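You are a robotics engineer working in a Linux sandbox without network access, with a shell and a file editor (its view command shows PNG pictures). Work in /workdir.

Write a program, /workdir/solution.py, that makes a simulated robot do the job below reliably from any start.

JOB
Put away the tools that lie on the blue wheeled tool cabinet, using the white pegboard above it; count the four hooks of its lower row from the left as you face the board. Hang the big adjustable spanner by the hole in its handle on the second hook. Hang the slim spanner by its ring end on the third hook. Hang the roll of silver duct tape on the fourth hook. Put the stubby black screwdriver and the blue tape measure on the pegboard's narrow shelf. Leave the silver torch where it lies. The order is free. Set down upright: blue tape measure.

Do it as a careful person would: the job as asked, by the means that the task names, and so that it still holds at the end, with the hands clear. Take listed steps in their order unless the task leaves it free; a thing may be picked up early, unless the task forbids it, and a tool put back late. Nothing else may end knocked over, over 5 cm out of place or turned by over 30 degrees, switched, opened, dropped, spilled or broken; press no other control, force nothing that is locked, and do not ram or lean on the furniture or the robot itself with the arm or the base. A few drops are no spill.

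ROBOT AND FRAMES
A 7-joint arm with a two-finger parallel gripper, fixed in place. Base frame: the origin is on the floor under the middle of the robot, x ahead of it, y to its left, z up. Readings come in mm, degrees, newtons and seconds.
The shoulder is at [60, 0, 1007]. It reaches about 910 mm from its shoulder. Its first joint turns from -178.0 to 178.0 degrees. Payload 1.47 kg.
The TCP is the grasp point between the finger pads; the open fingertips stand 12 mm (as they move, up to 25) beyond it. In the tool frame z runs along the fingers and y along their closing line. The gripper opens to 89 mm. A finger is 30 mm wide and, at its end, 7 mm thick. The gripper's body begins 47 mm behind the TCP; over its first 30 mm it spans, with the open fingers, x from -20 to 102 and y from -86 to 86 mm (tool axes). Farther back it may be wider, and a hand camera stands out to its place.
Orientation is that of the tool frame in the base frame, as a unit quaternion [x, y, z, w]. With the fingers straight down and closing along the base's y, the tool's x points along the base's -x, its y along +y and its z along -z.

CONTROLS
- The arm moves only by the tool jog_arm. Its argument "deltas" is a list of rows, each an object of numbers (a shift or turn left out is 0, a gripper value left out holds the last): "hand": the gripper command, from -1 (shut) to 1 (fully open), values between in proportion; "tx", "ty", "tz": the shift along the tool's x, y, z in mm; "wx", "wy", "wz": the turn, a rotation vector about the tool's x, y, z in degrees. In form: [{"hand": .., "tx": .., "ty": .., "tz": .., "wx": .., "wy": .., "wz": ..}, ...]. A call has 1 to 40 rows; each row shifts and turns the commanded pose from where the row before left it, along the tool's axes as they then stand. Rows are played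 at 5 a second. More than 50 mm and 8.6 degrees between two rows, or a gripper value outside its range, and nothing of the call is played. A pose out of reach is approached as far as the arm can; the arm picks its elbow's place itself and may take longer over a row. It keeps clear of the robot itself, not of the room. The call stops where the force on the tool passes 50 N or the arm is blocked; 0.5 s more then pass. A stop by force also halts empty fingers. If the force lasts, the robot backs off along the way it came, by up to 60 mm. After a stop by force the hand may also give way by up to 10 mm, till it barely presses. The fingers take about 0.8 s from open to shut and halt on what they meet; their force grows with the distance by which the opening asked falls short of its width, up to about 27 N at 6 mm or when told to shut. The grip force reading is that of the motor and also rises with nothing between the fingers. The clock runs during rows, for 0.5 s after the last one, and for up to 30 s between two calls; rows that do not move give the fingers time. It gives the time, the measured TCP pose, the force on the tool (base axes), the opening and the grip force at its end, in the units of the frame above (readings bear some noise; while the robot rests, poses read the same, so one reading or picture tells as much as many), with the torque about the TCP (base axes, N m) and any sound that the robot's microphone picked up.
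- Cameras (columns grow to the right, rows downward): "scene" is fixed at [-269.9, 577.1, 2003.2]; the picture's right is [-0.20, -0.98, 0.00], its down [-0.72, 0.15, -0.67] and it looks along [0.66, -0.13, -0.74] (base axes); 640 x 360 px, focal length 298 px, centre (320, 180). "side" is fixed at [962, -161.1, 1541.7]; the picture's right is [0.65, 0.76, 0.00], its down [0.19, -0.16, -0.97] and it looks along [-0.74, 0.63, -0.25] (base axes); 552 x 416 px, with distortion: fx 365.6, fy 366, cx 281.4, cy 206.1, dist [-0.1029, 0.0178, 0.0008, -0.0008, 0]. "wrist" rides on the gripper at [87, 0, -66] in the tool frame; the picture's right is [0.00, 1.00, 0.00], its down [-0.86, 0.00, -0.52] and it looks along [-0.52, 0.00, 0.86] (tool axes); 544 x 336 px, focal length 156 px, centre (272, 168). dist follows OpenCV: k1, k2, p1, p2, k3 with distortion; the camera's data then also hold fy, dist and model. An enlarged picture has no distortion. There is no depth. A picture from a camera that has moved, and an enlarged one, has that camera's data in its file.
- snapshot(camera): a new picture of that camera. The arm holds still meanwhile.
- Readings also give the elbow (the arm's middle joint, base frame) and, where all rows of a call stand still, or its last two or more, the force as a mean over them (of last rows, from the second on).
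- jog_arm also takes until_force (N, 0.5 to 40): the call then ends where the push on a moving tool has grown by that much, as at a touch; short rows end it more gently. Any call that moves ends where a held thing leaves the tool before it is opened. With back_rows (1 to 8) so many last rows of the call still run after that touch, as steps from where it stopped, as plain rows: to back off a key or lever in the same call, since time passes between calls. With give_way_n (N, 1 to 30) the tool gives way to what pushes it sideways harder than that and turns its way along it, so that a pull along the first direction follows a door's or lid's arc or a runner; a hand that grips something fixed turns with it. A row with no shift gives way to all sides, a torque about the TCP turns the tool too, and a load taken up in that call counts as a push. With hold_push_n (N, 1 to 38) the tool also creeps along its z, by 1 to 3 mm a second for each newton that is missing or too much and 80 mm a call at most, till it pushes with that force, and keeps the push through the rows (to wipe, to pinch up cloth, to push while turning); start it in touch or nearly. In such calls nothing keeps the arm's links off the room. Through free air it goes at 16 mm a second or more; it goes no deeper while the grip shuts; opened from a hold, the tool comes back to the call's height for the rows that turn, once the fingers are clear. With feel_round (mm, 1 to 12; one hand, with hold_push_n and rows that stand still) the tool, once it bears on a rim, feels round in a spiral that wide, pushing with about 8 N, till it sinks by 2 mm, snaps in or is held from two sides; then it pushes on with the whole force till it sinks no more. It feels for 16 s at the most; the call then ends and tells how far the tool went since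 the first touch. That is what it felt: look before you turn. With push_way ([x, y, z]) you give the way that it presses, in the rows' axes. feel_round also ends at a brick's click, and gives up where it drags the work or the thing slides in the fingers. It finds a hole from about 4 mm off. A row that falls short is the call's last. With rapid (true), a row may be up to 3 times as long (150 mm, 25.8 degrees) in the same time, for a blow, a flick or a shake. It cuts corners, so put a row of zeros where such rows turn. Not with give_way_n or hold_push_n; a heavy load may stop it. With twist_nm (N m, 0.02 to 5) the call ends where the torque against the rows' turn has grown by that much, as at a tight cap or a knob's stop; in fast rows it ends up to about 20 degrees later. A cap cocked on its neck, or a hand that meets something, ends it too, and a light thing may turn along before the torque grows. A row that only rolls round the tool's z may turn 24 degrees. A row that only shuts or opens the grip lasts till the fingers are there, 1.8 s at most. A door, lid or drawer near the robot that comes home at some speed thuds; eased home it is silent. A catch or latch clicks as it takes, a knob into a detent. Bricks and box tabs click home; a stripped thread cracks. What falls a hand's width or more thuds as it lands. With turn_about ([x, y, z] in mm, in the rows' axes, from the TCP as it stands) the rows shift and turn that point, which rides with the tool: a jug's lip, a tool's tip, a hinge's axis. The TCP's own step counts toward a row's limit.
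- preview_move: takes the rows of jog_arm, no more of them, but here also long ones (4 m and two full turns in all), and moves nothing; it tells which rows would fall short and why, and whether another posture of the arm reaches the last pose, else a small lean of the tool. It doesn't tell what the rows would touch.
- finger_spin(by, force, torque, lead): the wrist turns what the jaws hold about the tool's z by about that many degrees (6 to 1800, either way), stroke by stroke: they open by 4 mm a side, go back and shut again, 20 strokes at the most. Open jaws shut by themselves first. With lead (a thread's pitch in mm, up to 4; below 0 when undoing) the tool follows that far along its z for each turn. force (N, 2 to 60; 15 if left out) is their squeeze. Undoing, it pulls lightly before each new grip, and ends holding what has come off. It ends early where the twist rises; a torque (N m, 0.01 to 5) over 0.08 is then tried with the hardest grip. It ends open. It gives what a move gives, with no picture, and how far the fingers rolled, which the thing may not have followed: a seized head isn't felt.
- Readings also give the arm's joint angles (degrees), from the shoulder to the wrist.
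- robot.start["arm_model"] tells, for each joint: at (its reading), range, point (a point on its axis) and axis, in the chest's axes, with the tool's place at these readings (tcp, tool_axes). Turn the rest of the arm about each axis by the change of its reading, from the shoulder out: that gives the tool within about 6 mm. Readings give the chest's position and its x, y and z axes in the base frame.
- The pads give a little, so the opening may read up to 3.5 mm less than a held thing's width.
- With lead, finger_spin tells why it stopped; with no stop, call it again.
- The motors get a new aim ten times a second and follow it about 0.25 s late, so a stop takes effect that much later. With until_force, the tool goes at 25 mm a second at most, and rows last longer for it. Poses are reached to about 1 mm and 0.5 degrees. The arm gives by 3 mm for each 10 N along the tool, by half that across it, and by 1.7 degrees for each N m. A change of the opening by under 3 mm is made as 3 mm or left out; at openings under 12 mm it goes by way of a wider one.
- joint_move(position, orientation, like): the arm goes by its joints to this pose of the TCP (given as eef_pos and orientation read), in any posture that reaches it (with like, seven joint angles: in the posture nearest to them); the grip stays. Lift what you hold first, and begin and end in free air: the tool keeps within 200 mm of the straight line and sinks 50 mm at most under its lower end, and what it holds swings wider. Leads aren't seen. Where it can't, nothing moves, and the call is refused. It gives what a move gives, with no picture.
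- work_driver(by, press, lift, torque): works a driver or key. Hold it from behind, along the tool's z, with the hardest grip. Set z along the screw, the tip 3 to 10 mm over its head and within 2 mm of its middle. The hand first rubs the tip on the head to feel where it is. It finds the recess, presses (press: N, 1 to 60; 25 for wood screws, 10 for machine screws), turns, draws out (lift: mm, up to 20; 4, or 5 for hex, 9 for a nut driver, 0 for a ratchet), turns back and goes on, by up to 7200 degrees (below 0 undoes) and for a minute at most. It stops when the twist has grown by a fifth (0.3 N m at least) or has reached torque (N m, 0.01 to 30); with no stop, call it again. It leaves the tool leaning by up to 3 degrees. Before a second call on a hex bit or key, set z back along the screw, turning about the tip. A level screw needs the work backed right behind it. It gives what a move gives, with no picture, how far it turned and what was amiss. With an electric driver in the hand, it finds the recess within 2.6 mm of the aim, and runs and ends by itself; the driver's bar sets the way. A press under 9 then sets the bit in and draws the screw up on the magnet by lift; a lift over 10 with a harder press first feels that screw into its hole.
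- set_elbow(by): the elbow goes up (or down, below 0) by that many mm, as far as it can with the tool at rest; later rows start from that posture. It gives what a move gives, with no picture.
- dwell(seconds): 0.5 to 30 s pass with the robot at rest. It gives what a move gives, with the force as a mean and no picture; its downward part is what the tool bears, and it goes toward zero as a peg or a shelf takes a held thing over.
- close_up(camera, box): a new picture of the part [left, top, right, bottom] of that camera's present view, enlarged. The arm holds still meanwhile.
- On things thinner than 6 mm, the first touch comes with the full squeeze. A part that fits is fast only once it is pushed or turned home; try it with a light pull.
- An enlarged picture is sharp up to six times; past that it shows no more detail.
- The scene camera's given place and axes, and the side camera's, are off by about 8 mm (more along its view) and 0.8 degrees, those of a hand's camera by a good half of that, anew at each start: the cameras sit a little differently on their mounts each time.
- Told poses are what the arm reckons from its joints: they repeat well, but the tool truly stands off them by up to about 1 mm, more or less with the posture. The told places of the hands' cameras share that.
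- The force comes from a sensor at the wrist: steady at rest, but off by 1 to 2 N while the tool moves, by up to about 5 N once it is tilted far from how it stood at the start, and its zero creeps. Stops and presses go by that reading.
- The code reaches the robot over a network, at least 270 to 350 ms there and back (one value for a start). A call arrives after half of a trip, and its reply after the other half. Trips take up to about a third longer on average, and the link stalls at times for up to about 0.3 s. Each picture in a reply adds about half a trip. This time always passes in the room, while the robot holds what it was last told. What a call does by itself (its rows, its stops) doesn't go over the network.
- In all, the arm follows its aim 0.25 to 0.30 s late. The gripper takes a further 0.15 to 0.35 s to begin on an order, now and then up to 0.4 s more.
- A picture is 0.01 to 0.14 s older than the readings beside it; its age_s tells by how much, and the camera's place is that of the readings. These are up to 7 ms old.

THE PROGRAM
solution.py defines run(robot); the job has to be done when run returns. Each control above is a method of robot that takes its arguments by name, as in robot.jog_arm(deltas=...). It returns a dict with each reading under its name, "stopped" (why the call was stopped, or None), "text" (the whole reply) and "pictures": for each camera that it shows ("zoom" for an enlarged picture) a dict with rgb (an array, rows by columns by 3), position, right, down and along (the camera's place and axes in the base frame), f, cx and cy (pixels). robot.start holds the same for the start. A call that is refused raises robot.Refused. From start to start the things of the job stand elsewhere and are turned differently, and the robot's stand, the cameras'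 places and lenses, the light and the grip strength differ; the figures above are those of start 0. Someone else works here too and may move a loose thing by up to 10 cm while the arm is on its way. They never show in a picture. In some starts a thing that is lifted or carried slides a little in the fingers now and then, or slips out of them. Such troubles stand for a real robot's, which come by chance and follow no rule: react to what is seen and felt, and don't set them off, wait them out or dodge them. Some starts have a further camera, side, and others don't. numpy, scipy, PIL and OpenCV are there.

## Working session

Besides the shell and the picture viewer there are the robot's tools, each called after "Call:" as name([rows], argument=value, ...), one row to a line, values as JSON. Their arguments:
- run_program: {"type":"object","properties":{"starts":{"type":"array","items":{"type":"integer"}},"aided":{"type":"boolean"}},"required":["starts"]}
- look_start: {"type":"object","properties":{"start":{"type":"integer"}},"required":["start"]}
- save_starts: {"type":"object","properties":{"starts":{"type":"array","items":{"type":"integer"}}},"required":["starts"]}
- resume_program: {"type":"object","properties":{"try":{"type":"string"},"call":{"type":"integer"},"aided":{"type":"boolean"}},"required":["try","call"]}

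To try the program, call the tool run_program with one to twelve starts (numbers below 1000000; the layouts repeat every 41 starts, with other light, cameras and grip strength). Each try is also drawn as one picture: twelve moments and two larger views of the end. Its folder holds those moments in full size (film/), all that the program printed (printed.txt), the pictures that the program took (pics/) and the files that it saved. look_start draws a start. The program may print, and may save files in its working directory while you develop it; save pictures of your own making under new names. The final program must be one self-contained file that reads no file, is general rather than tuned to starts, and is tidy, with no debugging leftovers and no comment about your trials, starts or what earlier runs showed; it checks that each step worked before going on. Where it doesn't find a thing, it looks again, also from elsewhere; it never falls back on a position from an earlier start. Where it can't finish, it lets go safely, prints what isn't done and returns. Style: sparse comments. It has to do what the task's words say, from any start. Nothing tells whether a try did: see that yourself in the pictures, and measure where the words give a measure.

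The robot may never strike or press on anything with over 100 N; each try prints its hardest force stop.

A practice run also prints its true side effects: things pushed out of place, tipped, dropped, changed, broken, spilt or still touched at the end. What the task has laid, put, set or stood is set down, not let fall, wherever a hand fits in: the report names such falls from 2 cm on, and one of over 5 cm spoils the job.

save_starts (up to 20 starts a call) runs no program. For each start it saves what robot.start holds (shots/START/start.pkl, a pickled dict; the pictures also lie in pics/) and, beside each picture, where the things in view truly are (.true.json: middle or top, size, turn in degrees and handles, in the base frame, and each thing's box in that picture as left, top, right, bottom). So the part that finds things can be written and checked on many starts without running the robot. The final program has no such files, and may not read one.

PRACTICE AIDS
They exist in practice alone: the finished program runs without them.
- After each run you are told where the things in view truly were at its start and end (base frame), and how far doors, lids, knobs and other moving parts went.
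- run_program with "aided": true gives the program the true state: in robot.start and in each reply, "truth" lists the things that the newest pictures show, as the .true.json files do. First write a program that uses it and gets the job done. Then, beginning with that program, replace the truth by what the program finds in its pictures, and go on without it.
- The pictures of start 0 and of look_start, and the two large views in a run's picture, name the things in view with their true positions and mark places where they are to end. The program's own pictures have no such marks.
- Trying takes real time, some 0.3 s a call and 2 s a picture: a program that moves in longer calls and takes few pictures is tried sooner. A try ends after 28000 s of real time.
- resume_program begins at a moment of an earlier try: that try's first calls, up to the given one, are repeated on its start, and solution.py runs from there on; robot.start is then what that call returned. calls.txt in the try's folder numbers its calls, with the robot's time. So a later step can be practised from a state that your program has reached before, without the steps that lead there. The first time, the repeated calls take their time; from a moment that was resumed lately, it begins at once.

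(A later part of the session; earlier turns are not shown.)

Call:
run_program(starts=[18,24,33,34,29,35,36,37,38,39,1,10], aided=true)

```text
start 18: the program ran to its end; ended at 451 s after 186 calls; force stops 0; side effects: none; picture: runs/023_start18/film.png
truly, at the start (base frame, mm): stubby screwdriver middle [373.0, -375.0, 976.0], turned 85.0 degrees; pegboard shelf top [691.0, -337.0, 1228.0], turned -135.0 degrees; tape measure middle [608.0, -216.0, 993.0], turned -133.0 degrees; adjustable spanner middle [499.0, -245.0, 968.0], turned 135.0 degrees; bottom second pegboard hook top [771.0, -256.0, 1423.0], turned -135.0 degrees; spanner middle [544.0, -106.0, 964.0], turned 105.0 degrees; bottom third pegboard hook top [609.0, -417.0, 1423.0], turned -135.0 degrees; duct tape middle [844.0, -177.0, 984.0], turned 154.0 degrees; bottom right pegboard hook top [425.0, -592.0, 1423.0], turned -135.0 degrees; top tool cabinet drawer middle [509.0, -155.0, 872.0], slid to 0.0 (shut 0.0, open 375.0)
truly, at the end (base frame, mm): stubby screwdriver middle [691.0, -335.0, 1244.0], turned -166.0 degrees; pegboard shelf top [691.0, -337.0, 1228.0], turned -135.0 degrees; tape measure middle [837.0, -194.0, 1261.0], turned 174.0 degrees; adjustable spanner middle [746.0, -229.0, 1330.0], turned 133.0 degrees; bottom second pegboard hook top [771.0, -256.0, 1423.0], turned -135.0 degrees; spanner middle [605.0, -413.0, 1341.0], turned 141.0 degrees; bottom third pegboard hook top [609.0, -417.0, 1423.0], turned -135.0 degrees; duct tape middle [427.0, -595.0, 1387.0], turned -138.0 degrees; bottom right pegboard hook top [425.0, -592.0, 1423.0], turned -135.0 degrees; wire brush middle [573.0, -489.0, 1497.0], turned -45.0 degrees; masking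 tape middle [699.0, -364.0, 1589.0], turned 34.0 degrees; torch middle [478.0, -506.0, 982.0], turned -45.0 degrees
truly, parts that move: top tool cabinet drawer slides from 0 (shut) to 375 (open) mm: 0 at the start, 0 to 0 on the way, 0 at the end; second tool cabinet drawer slides from 0 (shut) to 375 (open) mm: 0 at the start, 0 to 0 on the way, 0 at the end; third tool cabinet drawer slides from 0 (shut) to 375 (open) mm: 0 at the start, 0 to 0 on the way, 0 at the end
adjustable spanner: the hand met something on its way down
All five tools are put away.

start 24: the program ran to its end; ended at 857 s after 324 calls; force stops 0; side effects: none; picture: runs/023_start24/film.png
truly, at the start (base frame, mm): stubby screwdriver middle [409.0, 267.0, 976.0], turned 141.0 degrees; pegboard shelf top [479.0, 620.0, 1228.0], turned -45.0 degrees; tape measure middle [506.0, 610.0, 993.0], turned -137.0 degrees; adjustable spanner middle [351.0, 427.0, 968.0], turned -135.0 degrees; bottom second pegboard hook top [397.0, 700.0, 1423.0], turned -45.0 degrees; spanner middle [270.0, 512.0, 964.0], turned -99.0 degrees; bottom third pegboard hook top [559.0, 538.0, 1423.0], turned -45.0 degrees; duct tape middle [338.0, 742.0, 984.0], turned 18.0 degrees; bottom right pegboard hook top [734.0, 354.0, 1423.0], turned -45.0 degrees
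truly, at the end (base frame, mm): stubby screwdriver middle [481.0, 620.0, 1244.0], turned -90.0 degrees; pegboard shelf top [479.0, 620.0, 1228.0], turned -45.0 degrees; tape measure middle [338.0, 769.0, 1261.0], turned -95.0 degrees; adjustable spanner middle [373.0, 675.0, 1330.0], turned -133.0 degrees; bottom second pegboard hook top [397.0, 700.0, 1423.0], turned -45.0 degrees; spanner middle [552.0, 530.0, 1341.0], turned -113.0 degrees; bottom third pegboard hook top [559.0, 538.0, 1423.0], turned -45.0 degrees; duct tape middle [732.0, 354.0, 1387.0], turned 132.0 degrees; bottom right pegboard hook top [734.0, 354.0, 1423.0], turned -45.0 degrees; wire brush middle [630.0, 502.0, 1497.0], turned 45.0 degrees; masking tape middle [505.0, 628.0, 1589.0], turned 124.0 degrees; torch middle [612.0, 406.0, 982.0], turned 45.0 degrees
truly, parts that move: top tool cabinet drawer slides from 0 (shut) to 375 (open) mm: 0 at the start, 0 to 0 on the way, 0 at the end; second tool cabinet drawer slides from 0 (shut) to 375 (open) mm: 0 at the start, 0 to 0 on the way, 0 at the end; third tool cabinet drawer slides from 0 (shut) to 375 (open) mm: 0 at the start, 0 to 0 on the way, 0 at the end; fourth tool cabinet drawer slides from 0 (shut) to 375 (open) mm: 0 at the start, 0 to 0 on the way, 0 at the end
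screwdriver: it slipped out of the fingers
slim spanner: it slipped out of the fingers
slim spanner: it slipped out of the fingers
slim spanner: it slipped out of the fingers
slim spanner: it slipped out of the fingers
slim spanner: it slipped out of the fingers
slim spanner: it slipped out of the fingers
All five tools are put away.

start 33: the program ran to its end; ended at 544 s after 242 calls; force stops 0; side effects: none; picture: runs/023_start33/film.png
truly, at the start (base frame, mm): stubby screwdriver middle [538.0, 220.0, 976.0], turned 161.0 degrees; pegboard shelf top [479.0, 549.0, 1228.0], turned -45.0 degrees; tape measure middle [442.0, 571.0, 993.0], turned 61.0 degrees; adjustable spanner middle [383.0, 354.0, 968.0], turned -135.0 degrees; bottom second pegboard hook top [397.0, 629.0, 1423.0], turned -45.0 degrees; spanner middle [245.0, 380.0, 964.0], turned 83.0 degrees; bottom third pegboard hook top [559.0, 468.0, 1423.0], turned -45.0 degrees; duct tape middle [118.0, 532.0, 984.0], turned -135.0 degrees; bottom right pegboard hook top [734.0, 283.0, 1423.0], turned -45.0 degrees
truly, at the end (base frame, mm): stubby screwdriver middle [427.0, 636.0, 977.0], turned 80.0 degrees; pegboard shelf top [479.0, 549.0, 1228.0], turned -45.0 degrees; tape measure middle [443.0, 570.0, 993.0], turned 61.0 degrees; adjustable spanner middle [370.0, 604.0, 1330.0], turned -132.0 degrees; bottom second pegboard hook top [397.0, 629.0, 1423.0], turned -45.0 degrees; spanner middle [554.0, 462.0, 1341.0], turned -120.0 degrees; bottom third pegboard hook top [559.0, 468.0, 1423.0], turned -45.0 degrees; duct tape middle [735.0, 284.0, 1387.0], turned 134.0 degrees; bottom right pegboard hook top [734.0, 283.0, 1423.0], turned -45.0 degrees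; wire brush middle [630.0, 432.0, 1497.0], turned 45.0 degrees; masking tape middle [505.0, 558.0, 1589.0], turned 124.0 degrees; torch middle [644.0, 333.0, 982.0], turned 45.0 degrees
truly, parts that move: top tool cabinet drawer slides from 0 (shut) to 375 (open) mm: 0 at the start, 0 to 0 on the way, 0 at the end; second tool cabinet drawer slides from 0 (shut) to 375 (open) mm: 0 at the start, 0 to 0 on the way, 0 at the end; third tool cabinet drawer slides from 0 (shut) to 375 (open) mm: 0 at the start, 0 to 0 on the way, 0 at the end; fourth tool cabinet drawer slides from 0 (shut) to 375 (open) mm: 0 at the start, 0 to 0 on the way, 0 at the end
screwdriver: it slipped out of the fingers
screwdriver: it slipped out of the fingers
screwdriver: it slipped out of the fingers
duct tape: it slipped out of the fingers
slim spanner: it slipped out of the fingers
Not done: screwdriver, tape measure

start 34: the program ran to its end; ended at 1251 s after 421 calls; force stops 0; side effects: none; picture: runs/023_start34/film.png
truly, at the start (base frame, mm): stubby screwdriver middle [303.0, -450.0, 976.0], turned -18.0 degrees; pegboard shelf top [549.0, -479.0, 1228.0], turned -135.0 degrees; tape measure middle [614.0, -451.0, 993.0], turned 75.0 degrees; adjustable spanner middle [365.0, -342.0, 968.0], turned 135.0 degrees; bottom second pegboard hook top [629.0, -397.0, 1423.0], turned -135.0 degrees; spanner middle [400.0, -223.0, 964.0], turned -56.0 degrees; bottom third pegboard hook top [468.0, -559.0, 1423.0], turned -135.0 degrees; duct tape middle [678.0, -233.0, 984.0], turned 23.0 degrees; bottom right pegboard hook top [283.0, -734.0, 1423.0], turned -135.0 degrees
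truly, at the end (base frame, mm): stubby screwdriver middle [579.0, -457.0, 1244.0], turned -7.0 degrees; pegboard shelf top [549.0, -479.0, 1228.0], turned -135.0 degrees; tape measure middle [525.0, -505.0, 1261.0], turned 134.0 degrees; adjustable spanner middle [604.0, -368.0, 1329.0], turned 127.0 degrees; bottom second pegboard hook top [629.0, -397.0, 1423.0], turned -135.0 degrees; spanner middle [463.0, -555.0, 1341.0], turned 163.0 degrees; bottom third pegboard hook top [468.0, -559.0, 1423.0], turned -135.0 degrees; duct tape middle [284.0, -734.0, 1388.0], turned -130.0 degrees; bottom right pegboard hook top [283.0, -734.0, 1423.0], turned -135.0 degrees; wire brush middle [432.0, -630.0, 1497.0], turned -45.0 degrees; masking tape middle [558.0, -505.0, 1589.0], turned 34.0 degrees; torch middle [344.0, -604.0, 982.0], turned -45.0 degrees
truly, parts that move: top tool cabinet drawer slides from 0 (shut) to 375 (open) mm: 0 at the start, 0 to 0 on the way, 0 at the end; second tool cabinet drawer slides from 0 (shut) to 375 (open) mm: 0 at the start, 0 to 0 on the way, 0 at the end; third tool cabinet drawer slides from 0 (shut) to 375 (open) mm: 0 at the start, 0 to 0 on the way, 0 at the end; fourth tool cabinet drawer slides from 0 (shut) to 375 (open) mm: 0 at the start, 0 to 0 on the way, 0 at the end
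tape measure: it slipped out of the fingers
adjustable spanner: it is not between the fingers
adjustable spanner: the hook's tip missed the hole
adjustable spanner: it slipped out of the fingers
tape measure: it is not where it was seen
tape measure: there is no room for the fingers
tape measure: it is not where it was seen
tape measure: it is not where it was seen
tape measure: it is not where it was seen
tape measure: there is no room for the fingers
tape measure: it is not between the fingers
tape measure: it is not where it was seen
tape measure: it is not where it was seen
tape measure: it cannot go there as it is held
tape measure: it slipped out of the fingers
tape measure: it slipped out of the fingers
All five tools are put away.

start 29: the program ran to its end; ended at 418 s after 171 calls; force stops 0; side effects: none; picture: runs/023_start29/film.png
truly, at the start (base frame, mm): stubby screwdriver middle [647.0, -71.0, 976.0], turned 131.0 degrees; pegboard shelf top [827.0, 150.0, 1228.0], turned -90.0 degrees; tape measure middle [747.0, 203.0, 993.0], turned -70.0 degrees; adjustable spanner middle [626.0, 80.0, 968.0], turned 180.0 degrees; bottom second pegboard hook top [826.0, 264.0, 1423.0], turned -90.0 degrees; spanner middle [606.0, 200.0, 964.0], turned 180.0 degrees; bottom third pegboard hook top [826.0, 36.0, 1423.0], turned -90.0 degrees; duct tape middle [580.0, 323.0, 984.0], turned 78.0 degrees; bottom right pegboard hook top [819.0, -218.0, 1423.0], turned -90.0 degrees; top tool cabinet drawer middle [569.0, 150.0, 872.0], slid to 0.0 (shut 0.0, open 375.0)
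truly, at the end (base frame, mm): stubby screwdriver middle [826.0, 151.0, 1244.0], turned -143.0 degrees; pegboard shelf top [827.0, 150.0, 1228.0], turned -90.0 degrees; tape measure middle [826.0, -53.0, 1261.0], turned 180.0 degrees; adjustable spanner middle [788.0, 266.0, 1330.0], turned -179.0 degrees; bottom second pegboard hook top [826.0, 264.0, 1423.0], turned -90.0 degrees; spanner middle [818.0, 36.0, 1341.0], turned -178.0 degrees; bottom third pegboard hook top [826.0, 36.0, 1423.0], turned -90.0 degrees; duct tape middle [819.0, -217.0, 1387.0], turned 87.0 degrees; bottom right pegboard hook top [819.0, -218.0, 1423.0], turned -90.0 degrees; wire brush middle [851.0, -40.0, 1497.0], turned 0.0 degrees; masking tape middle [852.0, 137.0, 1589.0], turned 79.0 degrees; torch middle [796.0, -120.0, 982.0], turned 0.0 degrees
truly, parts that move: top tool cabinet drawer slides from 0 (shut) to 375 (open) mm: 0 at the start, 0 to 0 on the way, 0 at the end; second tool cabinet drawer slides from 0 (shut) to 375 (open) mm: 0 at the start, 0 to 0 on the way, 0 at the end; third tool cabinet drawer slides from 0 (shut) to 375 (open) mm: 0 at the start, 0 to 0 on the way, 0 at the end; fourth tool cabinet drawer slides from 0 (shut) to 375 (open) mm: 0 at the start, 0 to 0 on the way, 0 at the end
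All five tools are put away.

start 35: the program ran to its end; ended at 638 s after 277 calls; force stops 0; side effects: none; picture: runs/023_start35/film.png
truly, at the start (base frame, mm): stubby screwdriver middle [682.0, -7.0, 976.0], turned 12.0 degrees; pegboard shelf top [727.0, 100.0, 1228.0], turned -90.0 degrees; tape measure middle [728.0, 120.0, 993.0], turned -89.0 degrees; adjustable spanner middle [500.0, 79.0, 968.0], turned -180.0 degrees; bottom second pegboard hook top [726.0, 214.0, 1423.0], turned -90.0 degrees; spanner middle [439.0, 199.0, 964.0], turned -42.0 degrees; bottom third pegboard hook top [726.0, -14.0, 1423.0], turned -90.0 degrees; duct tape middle [645.0, 353.0, 984.0], turned -76.0 degrees; bottom right pegboard hook top [719.0, -268.0, 1423.0], turned -90.0 degrees; top tool cabinet drawer middle [454.0, 100.0, 872.0], slid to 15.5 (shut 0.0, open 375.0); spanner middle [408.0, 256.0, 856.0], turned -75.0 degrees
truly, at the end (base frame, mm): stubby screwdriver middle [727.0, 99.0, 1244.0], turned -122.0 degrees; pegboard shelf top [727.0, 100.0, 1228.0], turned -90.0 degrees; tape measure middle [726.0, 305.0, 1261.0], turned -150.0 degrees; adjustable spanner middle [677.0, 430.0, 975.0], turned -149.0 degrees; bottom second pegboard hook top [726.0, 214.0, 1423.0], turned -90.0 degrees; spanner middle [721.0, -15.0, 1341.0], turned -172.0 degrees; bottom third pegboard hook top [726.0, -14.0, 1423.0], turned -90.0 degrees; duct tape middle [722.0, -269.0, 1387.0], turned -100.0 degrees; bottom right pegboard hook top [719.0, -268.0, 1423.0], turned -90.0 degrees; wire brush middle [751.0, -91.0, 1497.0], turned 0.0 degrees; masking tape middle [752.0, 87.0, 1589.0], turned 79.0 degrees; torch middle [670.0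, -121.0, 982.0], turned 0.0 degrees
truly, parts that move: top tool cabinet drawer slides from 0 (shut) to 375 (open) mm: 15.5 at the start, 15.5 to 15.5 on the way, 15.5 at the end; second tool cabinet drawer slides from 0 (shut) to 375 (open) mm: 0 at the start, 0 to 0 on the way, 0 at the end; third tool cabinet drawer slides from 0 (shut) to 375 (open) mm: 0 at the start, 0 to 0 on the way, 0 at the end; fourth tool cabinet drawer slides from 0 (shut) to 375 (open) mm: 0 at the start, 0 to 0 on the way, 0 at the end
screwdriver: it slipped out of the fingers
screwdriver: it slipped out of the fingers
adjustable spanner: it slipped out of the fingers
Not done: adjustable spanner

start 36: the program ran to its end; ended at 1341 s after 441 calls; force stops 0; side effects: none; picture: runs/023_start36/film.png
truly, at the start (base frame, mm): stubby screwdriver middle [461.0, 232.0, 976.0], turned 153.0 degrees; pegboard shelf top [479.0, 620.0, 1228.0], turned -45.0 degrees; tape measure middle [539.0, 527.0, 993.0], turned 50.0 degrees; adjustable spanner middle [330.0, 383.0, 968.0], turned -11.0 degrees; bottom second pegboard hook top [397.0, 700.0, 1423.0], turned -45.0 degrees; spanner middle [251.0, 498.0, 964.0], turned -135.0 degrees; bottom third pegboard hook top [559.0, 538.0, 1423.0], turned -45.0 degrees; duct tape middle [361.0, 650.0, 984.0], turned -33.0 degrees; bottom right pegboard hook top [734.0, 354.0, 1423.0], turned -45.0 degrees
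truly, at the end (base frame, mm): stubby screwdriver middle [480.0, 618.0, 1244.0], turned -100.0 degrees; pegboard shelf top [479.0, 620.0, 1228.0], turned -45.0 degrees; tape measure middle [625.0, 475.0, 1261.0], turned -135.0 degrees; adjustable spanner middle [370.0, 674.0, 1330.0], turned -135.0 degrees; bottom second pegboard hook top [397.0, 700.0, 1423.0], turned -45.0 degrees; spanner middle [553.0, 532.0, 1341.0], turned -123.0 degrees; bottom third pegboard hook top [559.0, 538.0, 1423.0], turned -45.0 degrees; duct tape middle [736.0, 355.0, 1387.0], turned -48.0 degrees; bottom right pegboard hook top [734.0, 354.0, 1423.0], turned -45.0 degrees; wire brush middle [630.0, 502.0, 1497.0], turned 45.0 degrees; masking tape middle [505.0, 628.0, 1589.0], turned 124.0 degrees; torch middle [612.0, 407.0, 982.0], turned 45.0 degrees; top tool cabinet drawer middle [296.0, 438.0, 872.0], slid to 0.0 (shut 0.0, open 375.0)
truly, parts that move: top tool cabinet drawer slides from 0 (shut) to 375 (open) mm: 0 at the start, 0 to 0 on the way, 0 at the end; second tool cabinet drawer slides from 0 (shut) to 375 (open) mm: 0 at the start, 0 to 0 on the way, 0 at the end; third tool cabinet drawer slides from 0 (shut) to 375 (open) mm: 0 at the start, 0 to 0 on the way, 0 at the end; fourth tool cabinet drawer slides from 0 (shut) to 375 (open) mm: 0 at the start, 0 to 0 on the way, 0 at the end
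tape measure: the hand met something on its way down
tape measure: the hand met something on its way down
tape measure: the duct tape is not where it was seen
tape measure: the hand met something on its way down
tape measure: the duct tape is not where it was seen
tape measure: the hand met something on its way down
adjustable spanner: it is not between the fingers
tape measure: it slipped out of the fingers
tape measure: it slipped out of the fingers
tape measure: it slipped out of the fingers
tape measure: it slipped out of the fingers
tape measure: the hand met something on its way down
tape measure: it cannot go there as it is held
All five tools are put away.

start 37: the program ran to its end; ended at 385 s after 161 calls; force stops 0; side effects: none; picture: runs/023_start37/film.png
truly, at the start (base frame, mm): stubby screwdriver middle [431.0, -397.0, 976.0], turned -139.0 degrees; pegboard shelf top [620.0, -408.0, 1228.0], turned -135.0 degrees; tape measure middle [630.0, -209.0, 993.0], turned -171.0 degrees; adjustable spanner middle [407.0, -245.0, 968.0], turned 10.0 degrees; bottom second pegboard hook top [700.0, -326.0, 1423.0], turned -135.0 degrees; spanner middle [503.0, -139.0, 964.0], turned 144.0 degrees; bottom third pegboard hook top [538.0, -488.0, 1423.0], turned -135.0 degrees; duct tape middle [586.0, 8.0, 984.0], turned 60.0 degrees; bottom right pegboard hook top [354.0, -663.0, 1423.0], turned -135.0 degrees; top tool cabinet drawer middle [438.0, -226.0, 872.0], slid to 0.0 (shut 0.0, open 375.0)
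truly, at the end (base frame, mm): stubby screwdriver middle [628.0, -411.0, 1244.0], turned -8.0 degrees; pegboard shelf top [620.0, -408.0, 1228.0], turned -135.0 degrees; tape measure middle [766.0, -264.0, 1261.0], turned 175.0 degrees; adjustable spanner middle [674.0, -300.0, 1330.0], turned 134.0 degrees; bottom second pegboard hook top [700.0, -326.0, 1423.0], turned -135.0 degrees; spanner middle [533.0, -484.0, 1341.0], turned 145.0 degrees; bottom third pegboard hook top [538.0, -488.0, 1423.0], turned -135.0 degrees; duct tape middle [355.0, -664.0, 1388.0], turned -133.0 degrees; bottom right pegboard hook top [354.0, -663.0, 1423.0], turned -135.0 degrees; wire brush middle [502.0, -560.0, 1497.0], turned -45.0 degrees; masking tape middle [628.0, -434.0, 1589.0], turned 34.0 degrees; torch middle [419.0, -529.0, 982.0], turned -45.0 degrees
truly, parts that move: top tool cabinet drawer slides from 0 (shut) to 375 (open) mm: 0 at the start, 0 to 0 on the way, 0 at the end; second tool cabinet drawer slides from 0 (shut) to 375 (open) mm: 0 at the start, 0 to 0 on the way, 0 at the end
All five tools are put away.

start 38: the program ran to its end; ended at 493 s after 203 calls; force stops 0; side effects: none; picture: runs/023_start38/film.png
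truly, at the start (base frame, mm): stubby screwdriver middle [364.0, 193.0, 976.0], turned -84.0 degrees; pegboard shelf top [479.0, 549.0, 1228.0], turned -45.0 degrees; tape measure middle [160.0, 558.0, 993.0], turned -111.0 degrees; adjustable spanner middle [356.0, 351.0, 968.0], turned -135.0 degrees; bottom second pegboard hook top [397.0, 629.0, 1423.0], turned -45.0 degrees; spanner middle [220.0, 411.0, 964.0], turned 71.0 degrees; bottom third pegboard hook top [559.0, 468.0, 1423.0], turned -45.0 degrees; duct tape middle [272.0, 700.0, 984.0], turned -85.0 degrees; bottom right pegboard hook top [734.0, 283.0, 1423.0], turned -45.0 degrees
truly, at the end (base frame, mm): stubby screwdriver middle [477.0, 549.0, 1244.0], turned -78.0 degrees; pegboard shelf top [479.0, 549.0, 1228.0], turned -45.0 degrees; tape measure middle [336.0, 695.0, 1261.0], turned -95.0 degrees; adjustable spanner middle [374.0, 608.0, 1331.0], turned -136.0 degrees; bottom second pegboard hook top [397.0, 629.0, 1423.0], turned -45.0 degrees; spanner middle [554.0, 463.0, 1341.0], turned -132.0 degrees; bottom third pegboard hook top [559.0, 468.0, 1423.0], turned -45.0 degrees; duct tape middle [732.0, 283.0, 1387.0], turned -60.0 degrees; bottom right pegboard hook top [734.0, 283.0, 1423.0], turned -45.0 degrees; wire brush middle [630.0, 432.0, 1497.0], turned 45.0 degrees; masking tape middle [505.0, 558.0, 1589.0], turned 124.0 degrees; torch middle [618.0, 330.0, 982.0], turned 45.0 degrees
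truly, parts that move: top tool cabinet drawer slides from 0 (shut) to 375 (open) mm: 0 at the start, 0 to 0 on the way, 0 at the end; second tool cabinet drawer slides from 0 (shut) to 375 (open) mm: 0 at the start, 0 to 0 on the way, 0 at the end; third tool cabinet drawer slides from 0 (shut) to 375 (open) mm: 0 at the start, 0 to 0 on the way, 0 at the end; fourth tool cabinet drawer slides from 0 (shut) to 375 (open) mm: 0 at the start, 0 to 0 on the way, 0 at the end
tape measure: it slipped out of the fingers
slim spanner: it slipped out of the fingers
All five tools are put away.

start 39: the program ran to its end; ended at 404 s after 170 calls; force stops 0; side effects: none; picture: runs/023_start39/film.png
truly, at the start (base frame, mm): stubby screwdriver middle [391.0, 207.0, 976.0], turned 89.0 degrees; pegboard shelf top [479.0, 549.0, 1228.0], turned -45.0 degrees; tape measure middle [469.0, 526.0, 993.0], turned 95.0 degrees; adjustable spanner middle [338.0, 369.0, 968.0], turned -135.0 degrees; bottom second pegboard hook top [397.0, 629.0, 1423.0], turned -45.0 degrees; spanner middle [239.0, 440.0, 964.0], turned -135.0 degrees; bottom third pegboard hook top [559.0, 468.0, 1423.0], turned -45.0 degrees; duct tape middle [100.0, 483.0, 984.0], turned -149.0 degrees; bottom right pegboard hook top [734.0, 283.0, 1423.0], turned -45.0 degrees
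truly, at the end (base frame, mm): stubby screwdriver middle [480.0, 555.0, 1244.0], turned 83.0 degrees; pegboard shelf top [479.0, 549.0, 1228.0], turned -45.0 degrees; tape measure middle [335.0, 698.0, 1261.0], turned 85.0 degrees; adjustable spanner middle [370.0, 604.0, 1330.0], turned -137.0 degrees; bottom second pegboard hook top [397.0, 629.0, 1423.0], turned -45.0 degrees; spanner middle [554.0, 462.0, 1341.0], turned -126.0 degrees; bottom third pegboard hook top [559.0, 468.0, 1423.0], turned -45.0 degrees; duct tape middle [734.0, 285.0, 1387.0], turned 134.0 degrees; bottom right pegboard hook top [734.0, 283.0, 1423.0], turned -45.0 degrees; wire brush middle [630.0, 432.0, 1497.0], turned 45.0 degrees; masking tape middle [505.0, 558.0, 1589.0], turned 124.0 degrees; torch middle [600.0, 348.0, 982.0], turned 45.0 degrees
truly, parts that move: top tool cabinet drawer slides from 0 (shut) to 375 (open) mm: 0 at the start, 0 to 0 on the way, 0 at the end; second tool cabinet drawer slides from 0 (shut) to 375 (open) mm: 0 at the start, 0 to 0 on the way, 0 at the end
duct tape: the hand met something on its way down
All five tools are put away.

start 1: the program ran to its end; ended at 486 s after 198 calls; force stops 0; side effects: none; picture: runs/023_start1/film.png
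truly, at the start (base frame, mm): stubby screwdriver middle [557.0, 547.0, 976.0], turned -140.0 degrees; pegboard shelf top [479.0, 691.0, 1228.0], turned -45.0 degrees; tape measure middle [497.0, 682.0, 993.0], turned -17.0 degrees; adjustable spanner middle [354.0, 494.0, 968.0], turned -135.0 degrees; bottom second pegboard hook top [397.0, 771.0, 1423.0], turned -45.0 degrees; spanner middle [232.0, 556.0, 964.0], turned 85.0 degrees; bottom third pegboard hook top [559.0, 609.0, 1423.0], turned -45.0 degrees; duct tape middle [118.0, 711.0, 984.0], turned 132.0 degrees; bottom right pegboard hook top [734.0, 425.0, 1423.0], turned -45.0 degrees
truly, at the end (base frame, mm): stubby screwdriver middle [503.0, 667.0, 1244.0], turned -98.0 degrees; pegboard shelf top [479.0, 691.0, 1228.0], turned -45.0 degrees; tape measure middle [624.0, 548.0, 1261.0], turned -135.0 degrees; adjustable spanner middle [371.0, 745.0, 1330.0], turned -136.0 degrees; bottom second pegboard hook top [397.0, 771.0, 1423.0], turned -45.0 degrees; spanner middle [554.0, 603.0, 1341.0], turned -119.0 degrees; bottom third pegboard hook top [559.0, 609.0, 1423.0], turned -45.0 degrees; duct tape middle [735.0, 425.0, 1387.0], turned -32.0 degrees; bottom right pegboard hook top [734.0, 425.0, 1423.0], turned -45.0 degrees; wire brush middle [630.0, 573.0, 1497.0], turned 45.0 degrees; masking tape middle [505.0, 699.0, 1589.0], turned 124.0 degrees; torch middle [616.0, 473.0, 982.0], turned 45.0 degrees
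truly, parts that move: top tool cabinet drawer slides from 0 (shut) to 375 (open) mm: 0 at the start, 0 to 0 on the way, 0 at the end; second tool cabinet drawer slides from 0 (shut) to 375 (open) mm: 0 at the start, 0 to 0 on the way, 0 at the end; third tool cabinet drawer slides from 0 (shut) to 375 (open) mm: 0 at the start, 0 to 0 on the way, 0 at the end; fourth tool cabinet drawer slides from 0 (shut) to 375 (open) mm: 0 at the start, 0 to 0 on the way, 0 at the end
All five tools are put away.

start 10: the program ran to its end; ended at 482 s after 196 calls; force stops 0; side effects: none; picture: runs/023_start10/film.png
truly, at the start (base frame, mm): stubby screwdriver middle [431.0, -227.0, 976.0], turned -9.0 degrees; pegboard shelf top [727.0, 50.0, 1228.0], turned -90.0 degrees; tape measure middle [720.0, 311.0, 993.0], turned -94.0 degrees; adjustable spanner middle [472.0, 0.0, 968.0], turned -1.0 degrees; bottom second pegboard hook top [726.0, 164.0, 1423.0], turned -90.0 degrees; spanner middle [450.0, 148.0, 964.0], turned 135.0 degrees; bottom third pegboard hook top [726.0, -64.0, 1423.0], turned -90.0 degrees; duct tape middle [606.0, 295.0, 984.0], turned -10.0 degrees; bottom right pegboard hook top [719.0, -318.0, 1423.0], turned -90.0 degrees; top tool cabinet drawer middle [454.0, 50.0, 872.0], slid to 15.3 (shut 0.0, open 375.0); torch middle [670.0, -170.0, 982.0], turned 0.0 degrees; wire brush middle [751.0, -141.0, 1497.0], turned 0.0 degrees
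truly, at the end (base frame, mm): stubby screwdriver middle [733.0, 53.0, 1244.0], turned 38.0 degrees; pegboard shelf top [727.0, 50.0, 1228.0], turned -90.0 degrees; tape measure middle [728.0, 254.0, 1261.0], turned -151.0 degrees; adjustable spanner middle [690.0, 166.0, 1330.0], turned 180.0 degrees; bottom second pegboard hook top [726.0, 164.0, 1423.0], turned -90.0 degrees; spanner middle [720.0, -64.0, 1341.0], turned 180.0 degrees; bottom third pegboard hook top [726.0, -64.0, 1423.0], turned -90.0 degrees; duct tape middle [720.0, -318.0, 1387.0], turned -87.0 degrees; bottom right pegboard hook top [719.0, -318.0, 1423.0], turned -90.0 degrees; wire brush middle [751.0, -141.0, 1497.0], turned 0.0 degrees; masking tape middle [752.0, 37.0, 1589.0], turned 79.0 degrees; torch middle [670.0, -170.0, 982.0], turned 0.0 degrees
truly, parts that move: top tool cabinet drawer slides from 0 (shut) to 375 (open) mm: 15.3 at the start, 15.3 to 15.3 on the way, 15.3 at the end; second tool cabinet drawer slides from 0 (shut) to 375 (open) mm: 0 at the start, 0 to 0 on the way, 0 at the end; third tool cabinet drawer slides from 0 (shut) to 375 (open) mm: 0 at the start, 0 to 0 on the way, 0 at the end; fourth tool cabinet drawer slides from 0 (shut) to 375 (open) mm: 0 at the start, 0 to 0 on the way, 0 at the end
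adjustable spanner: it is not between the fingers
All five tools are put away.
```

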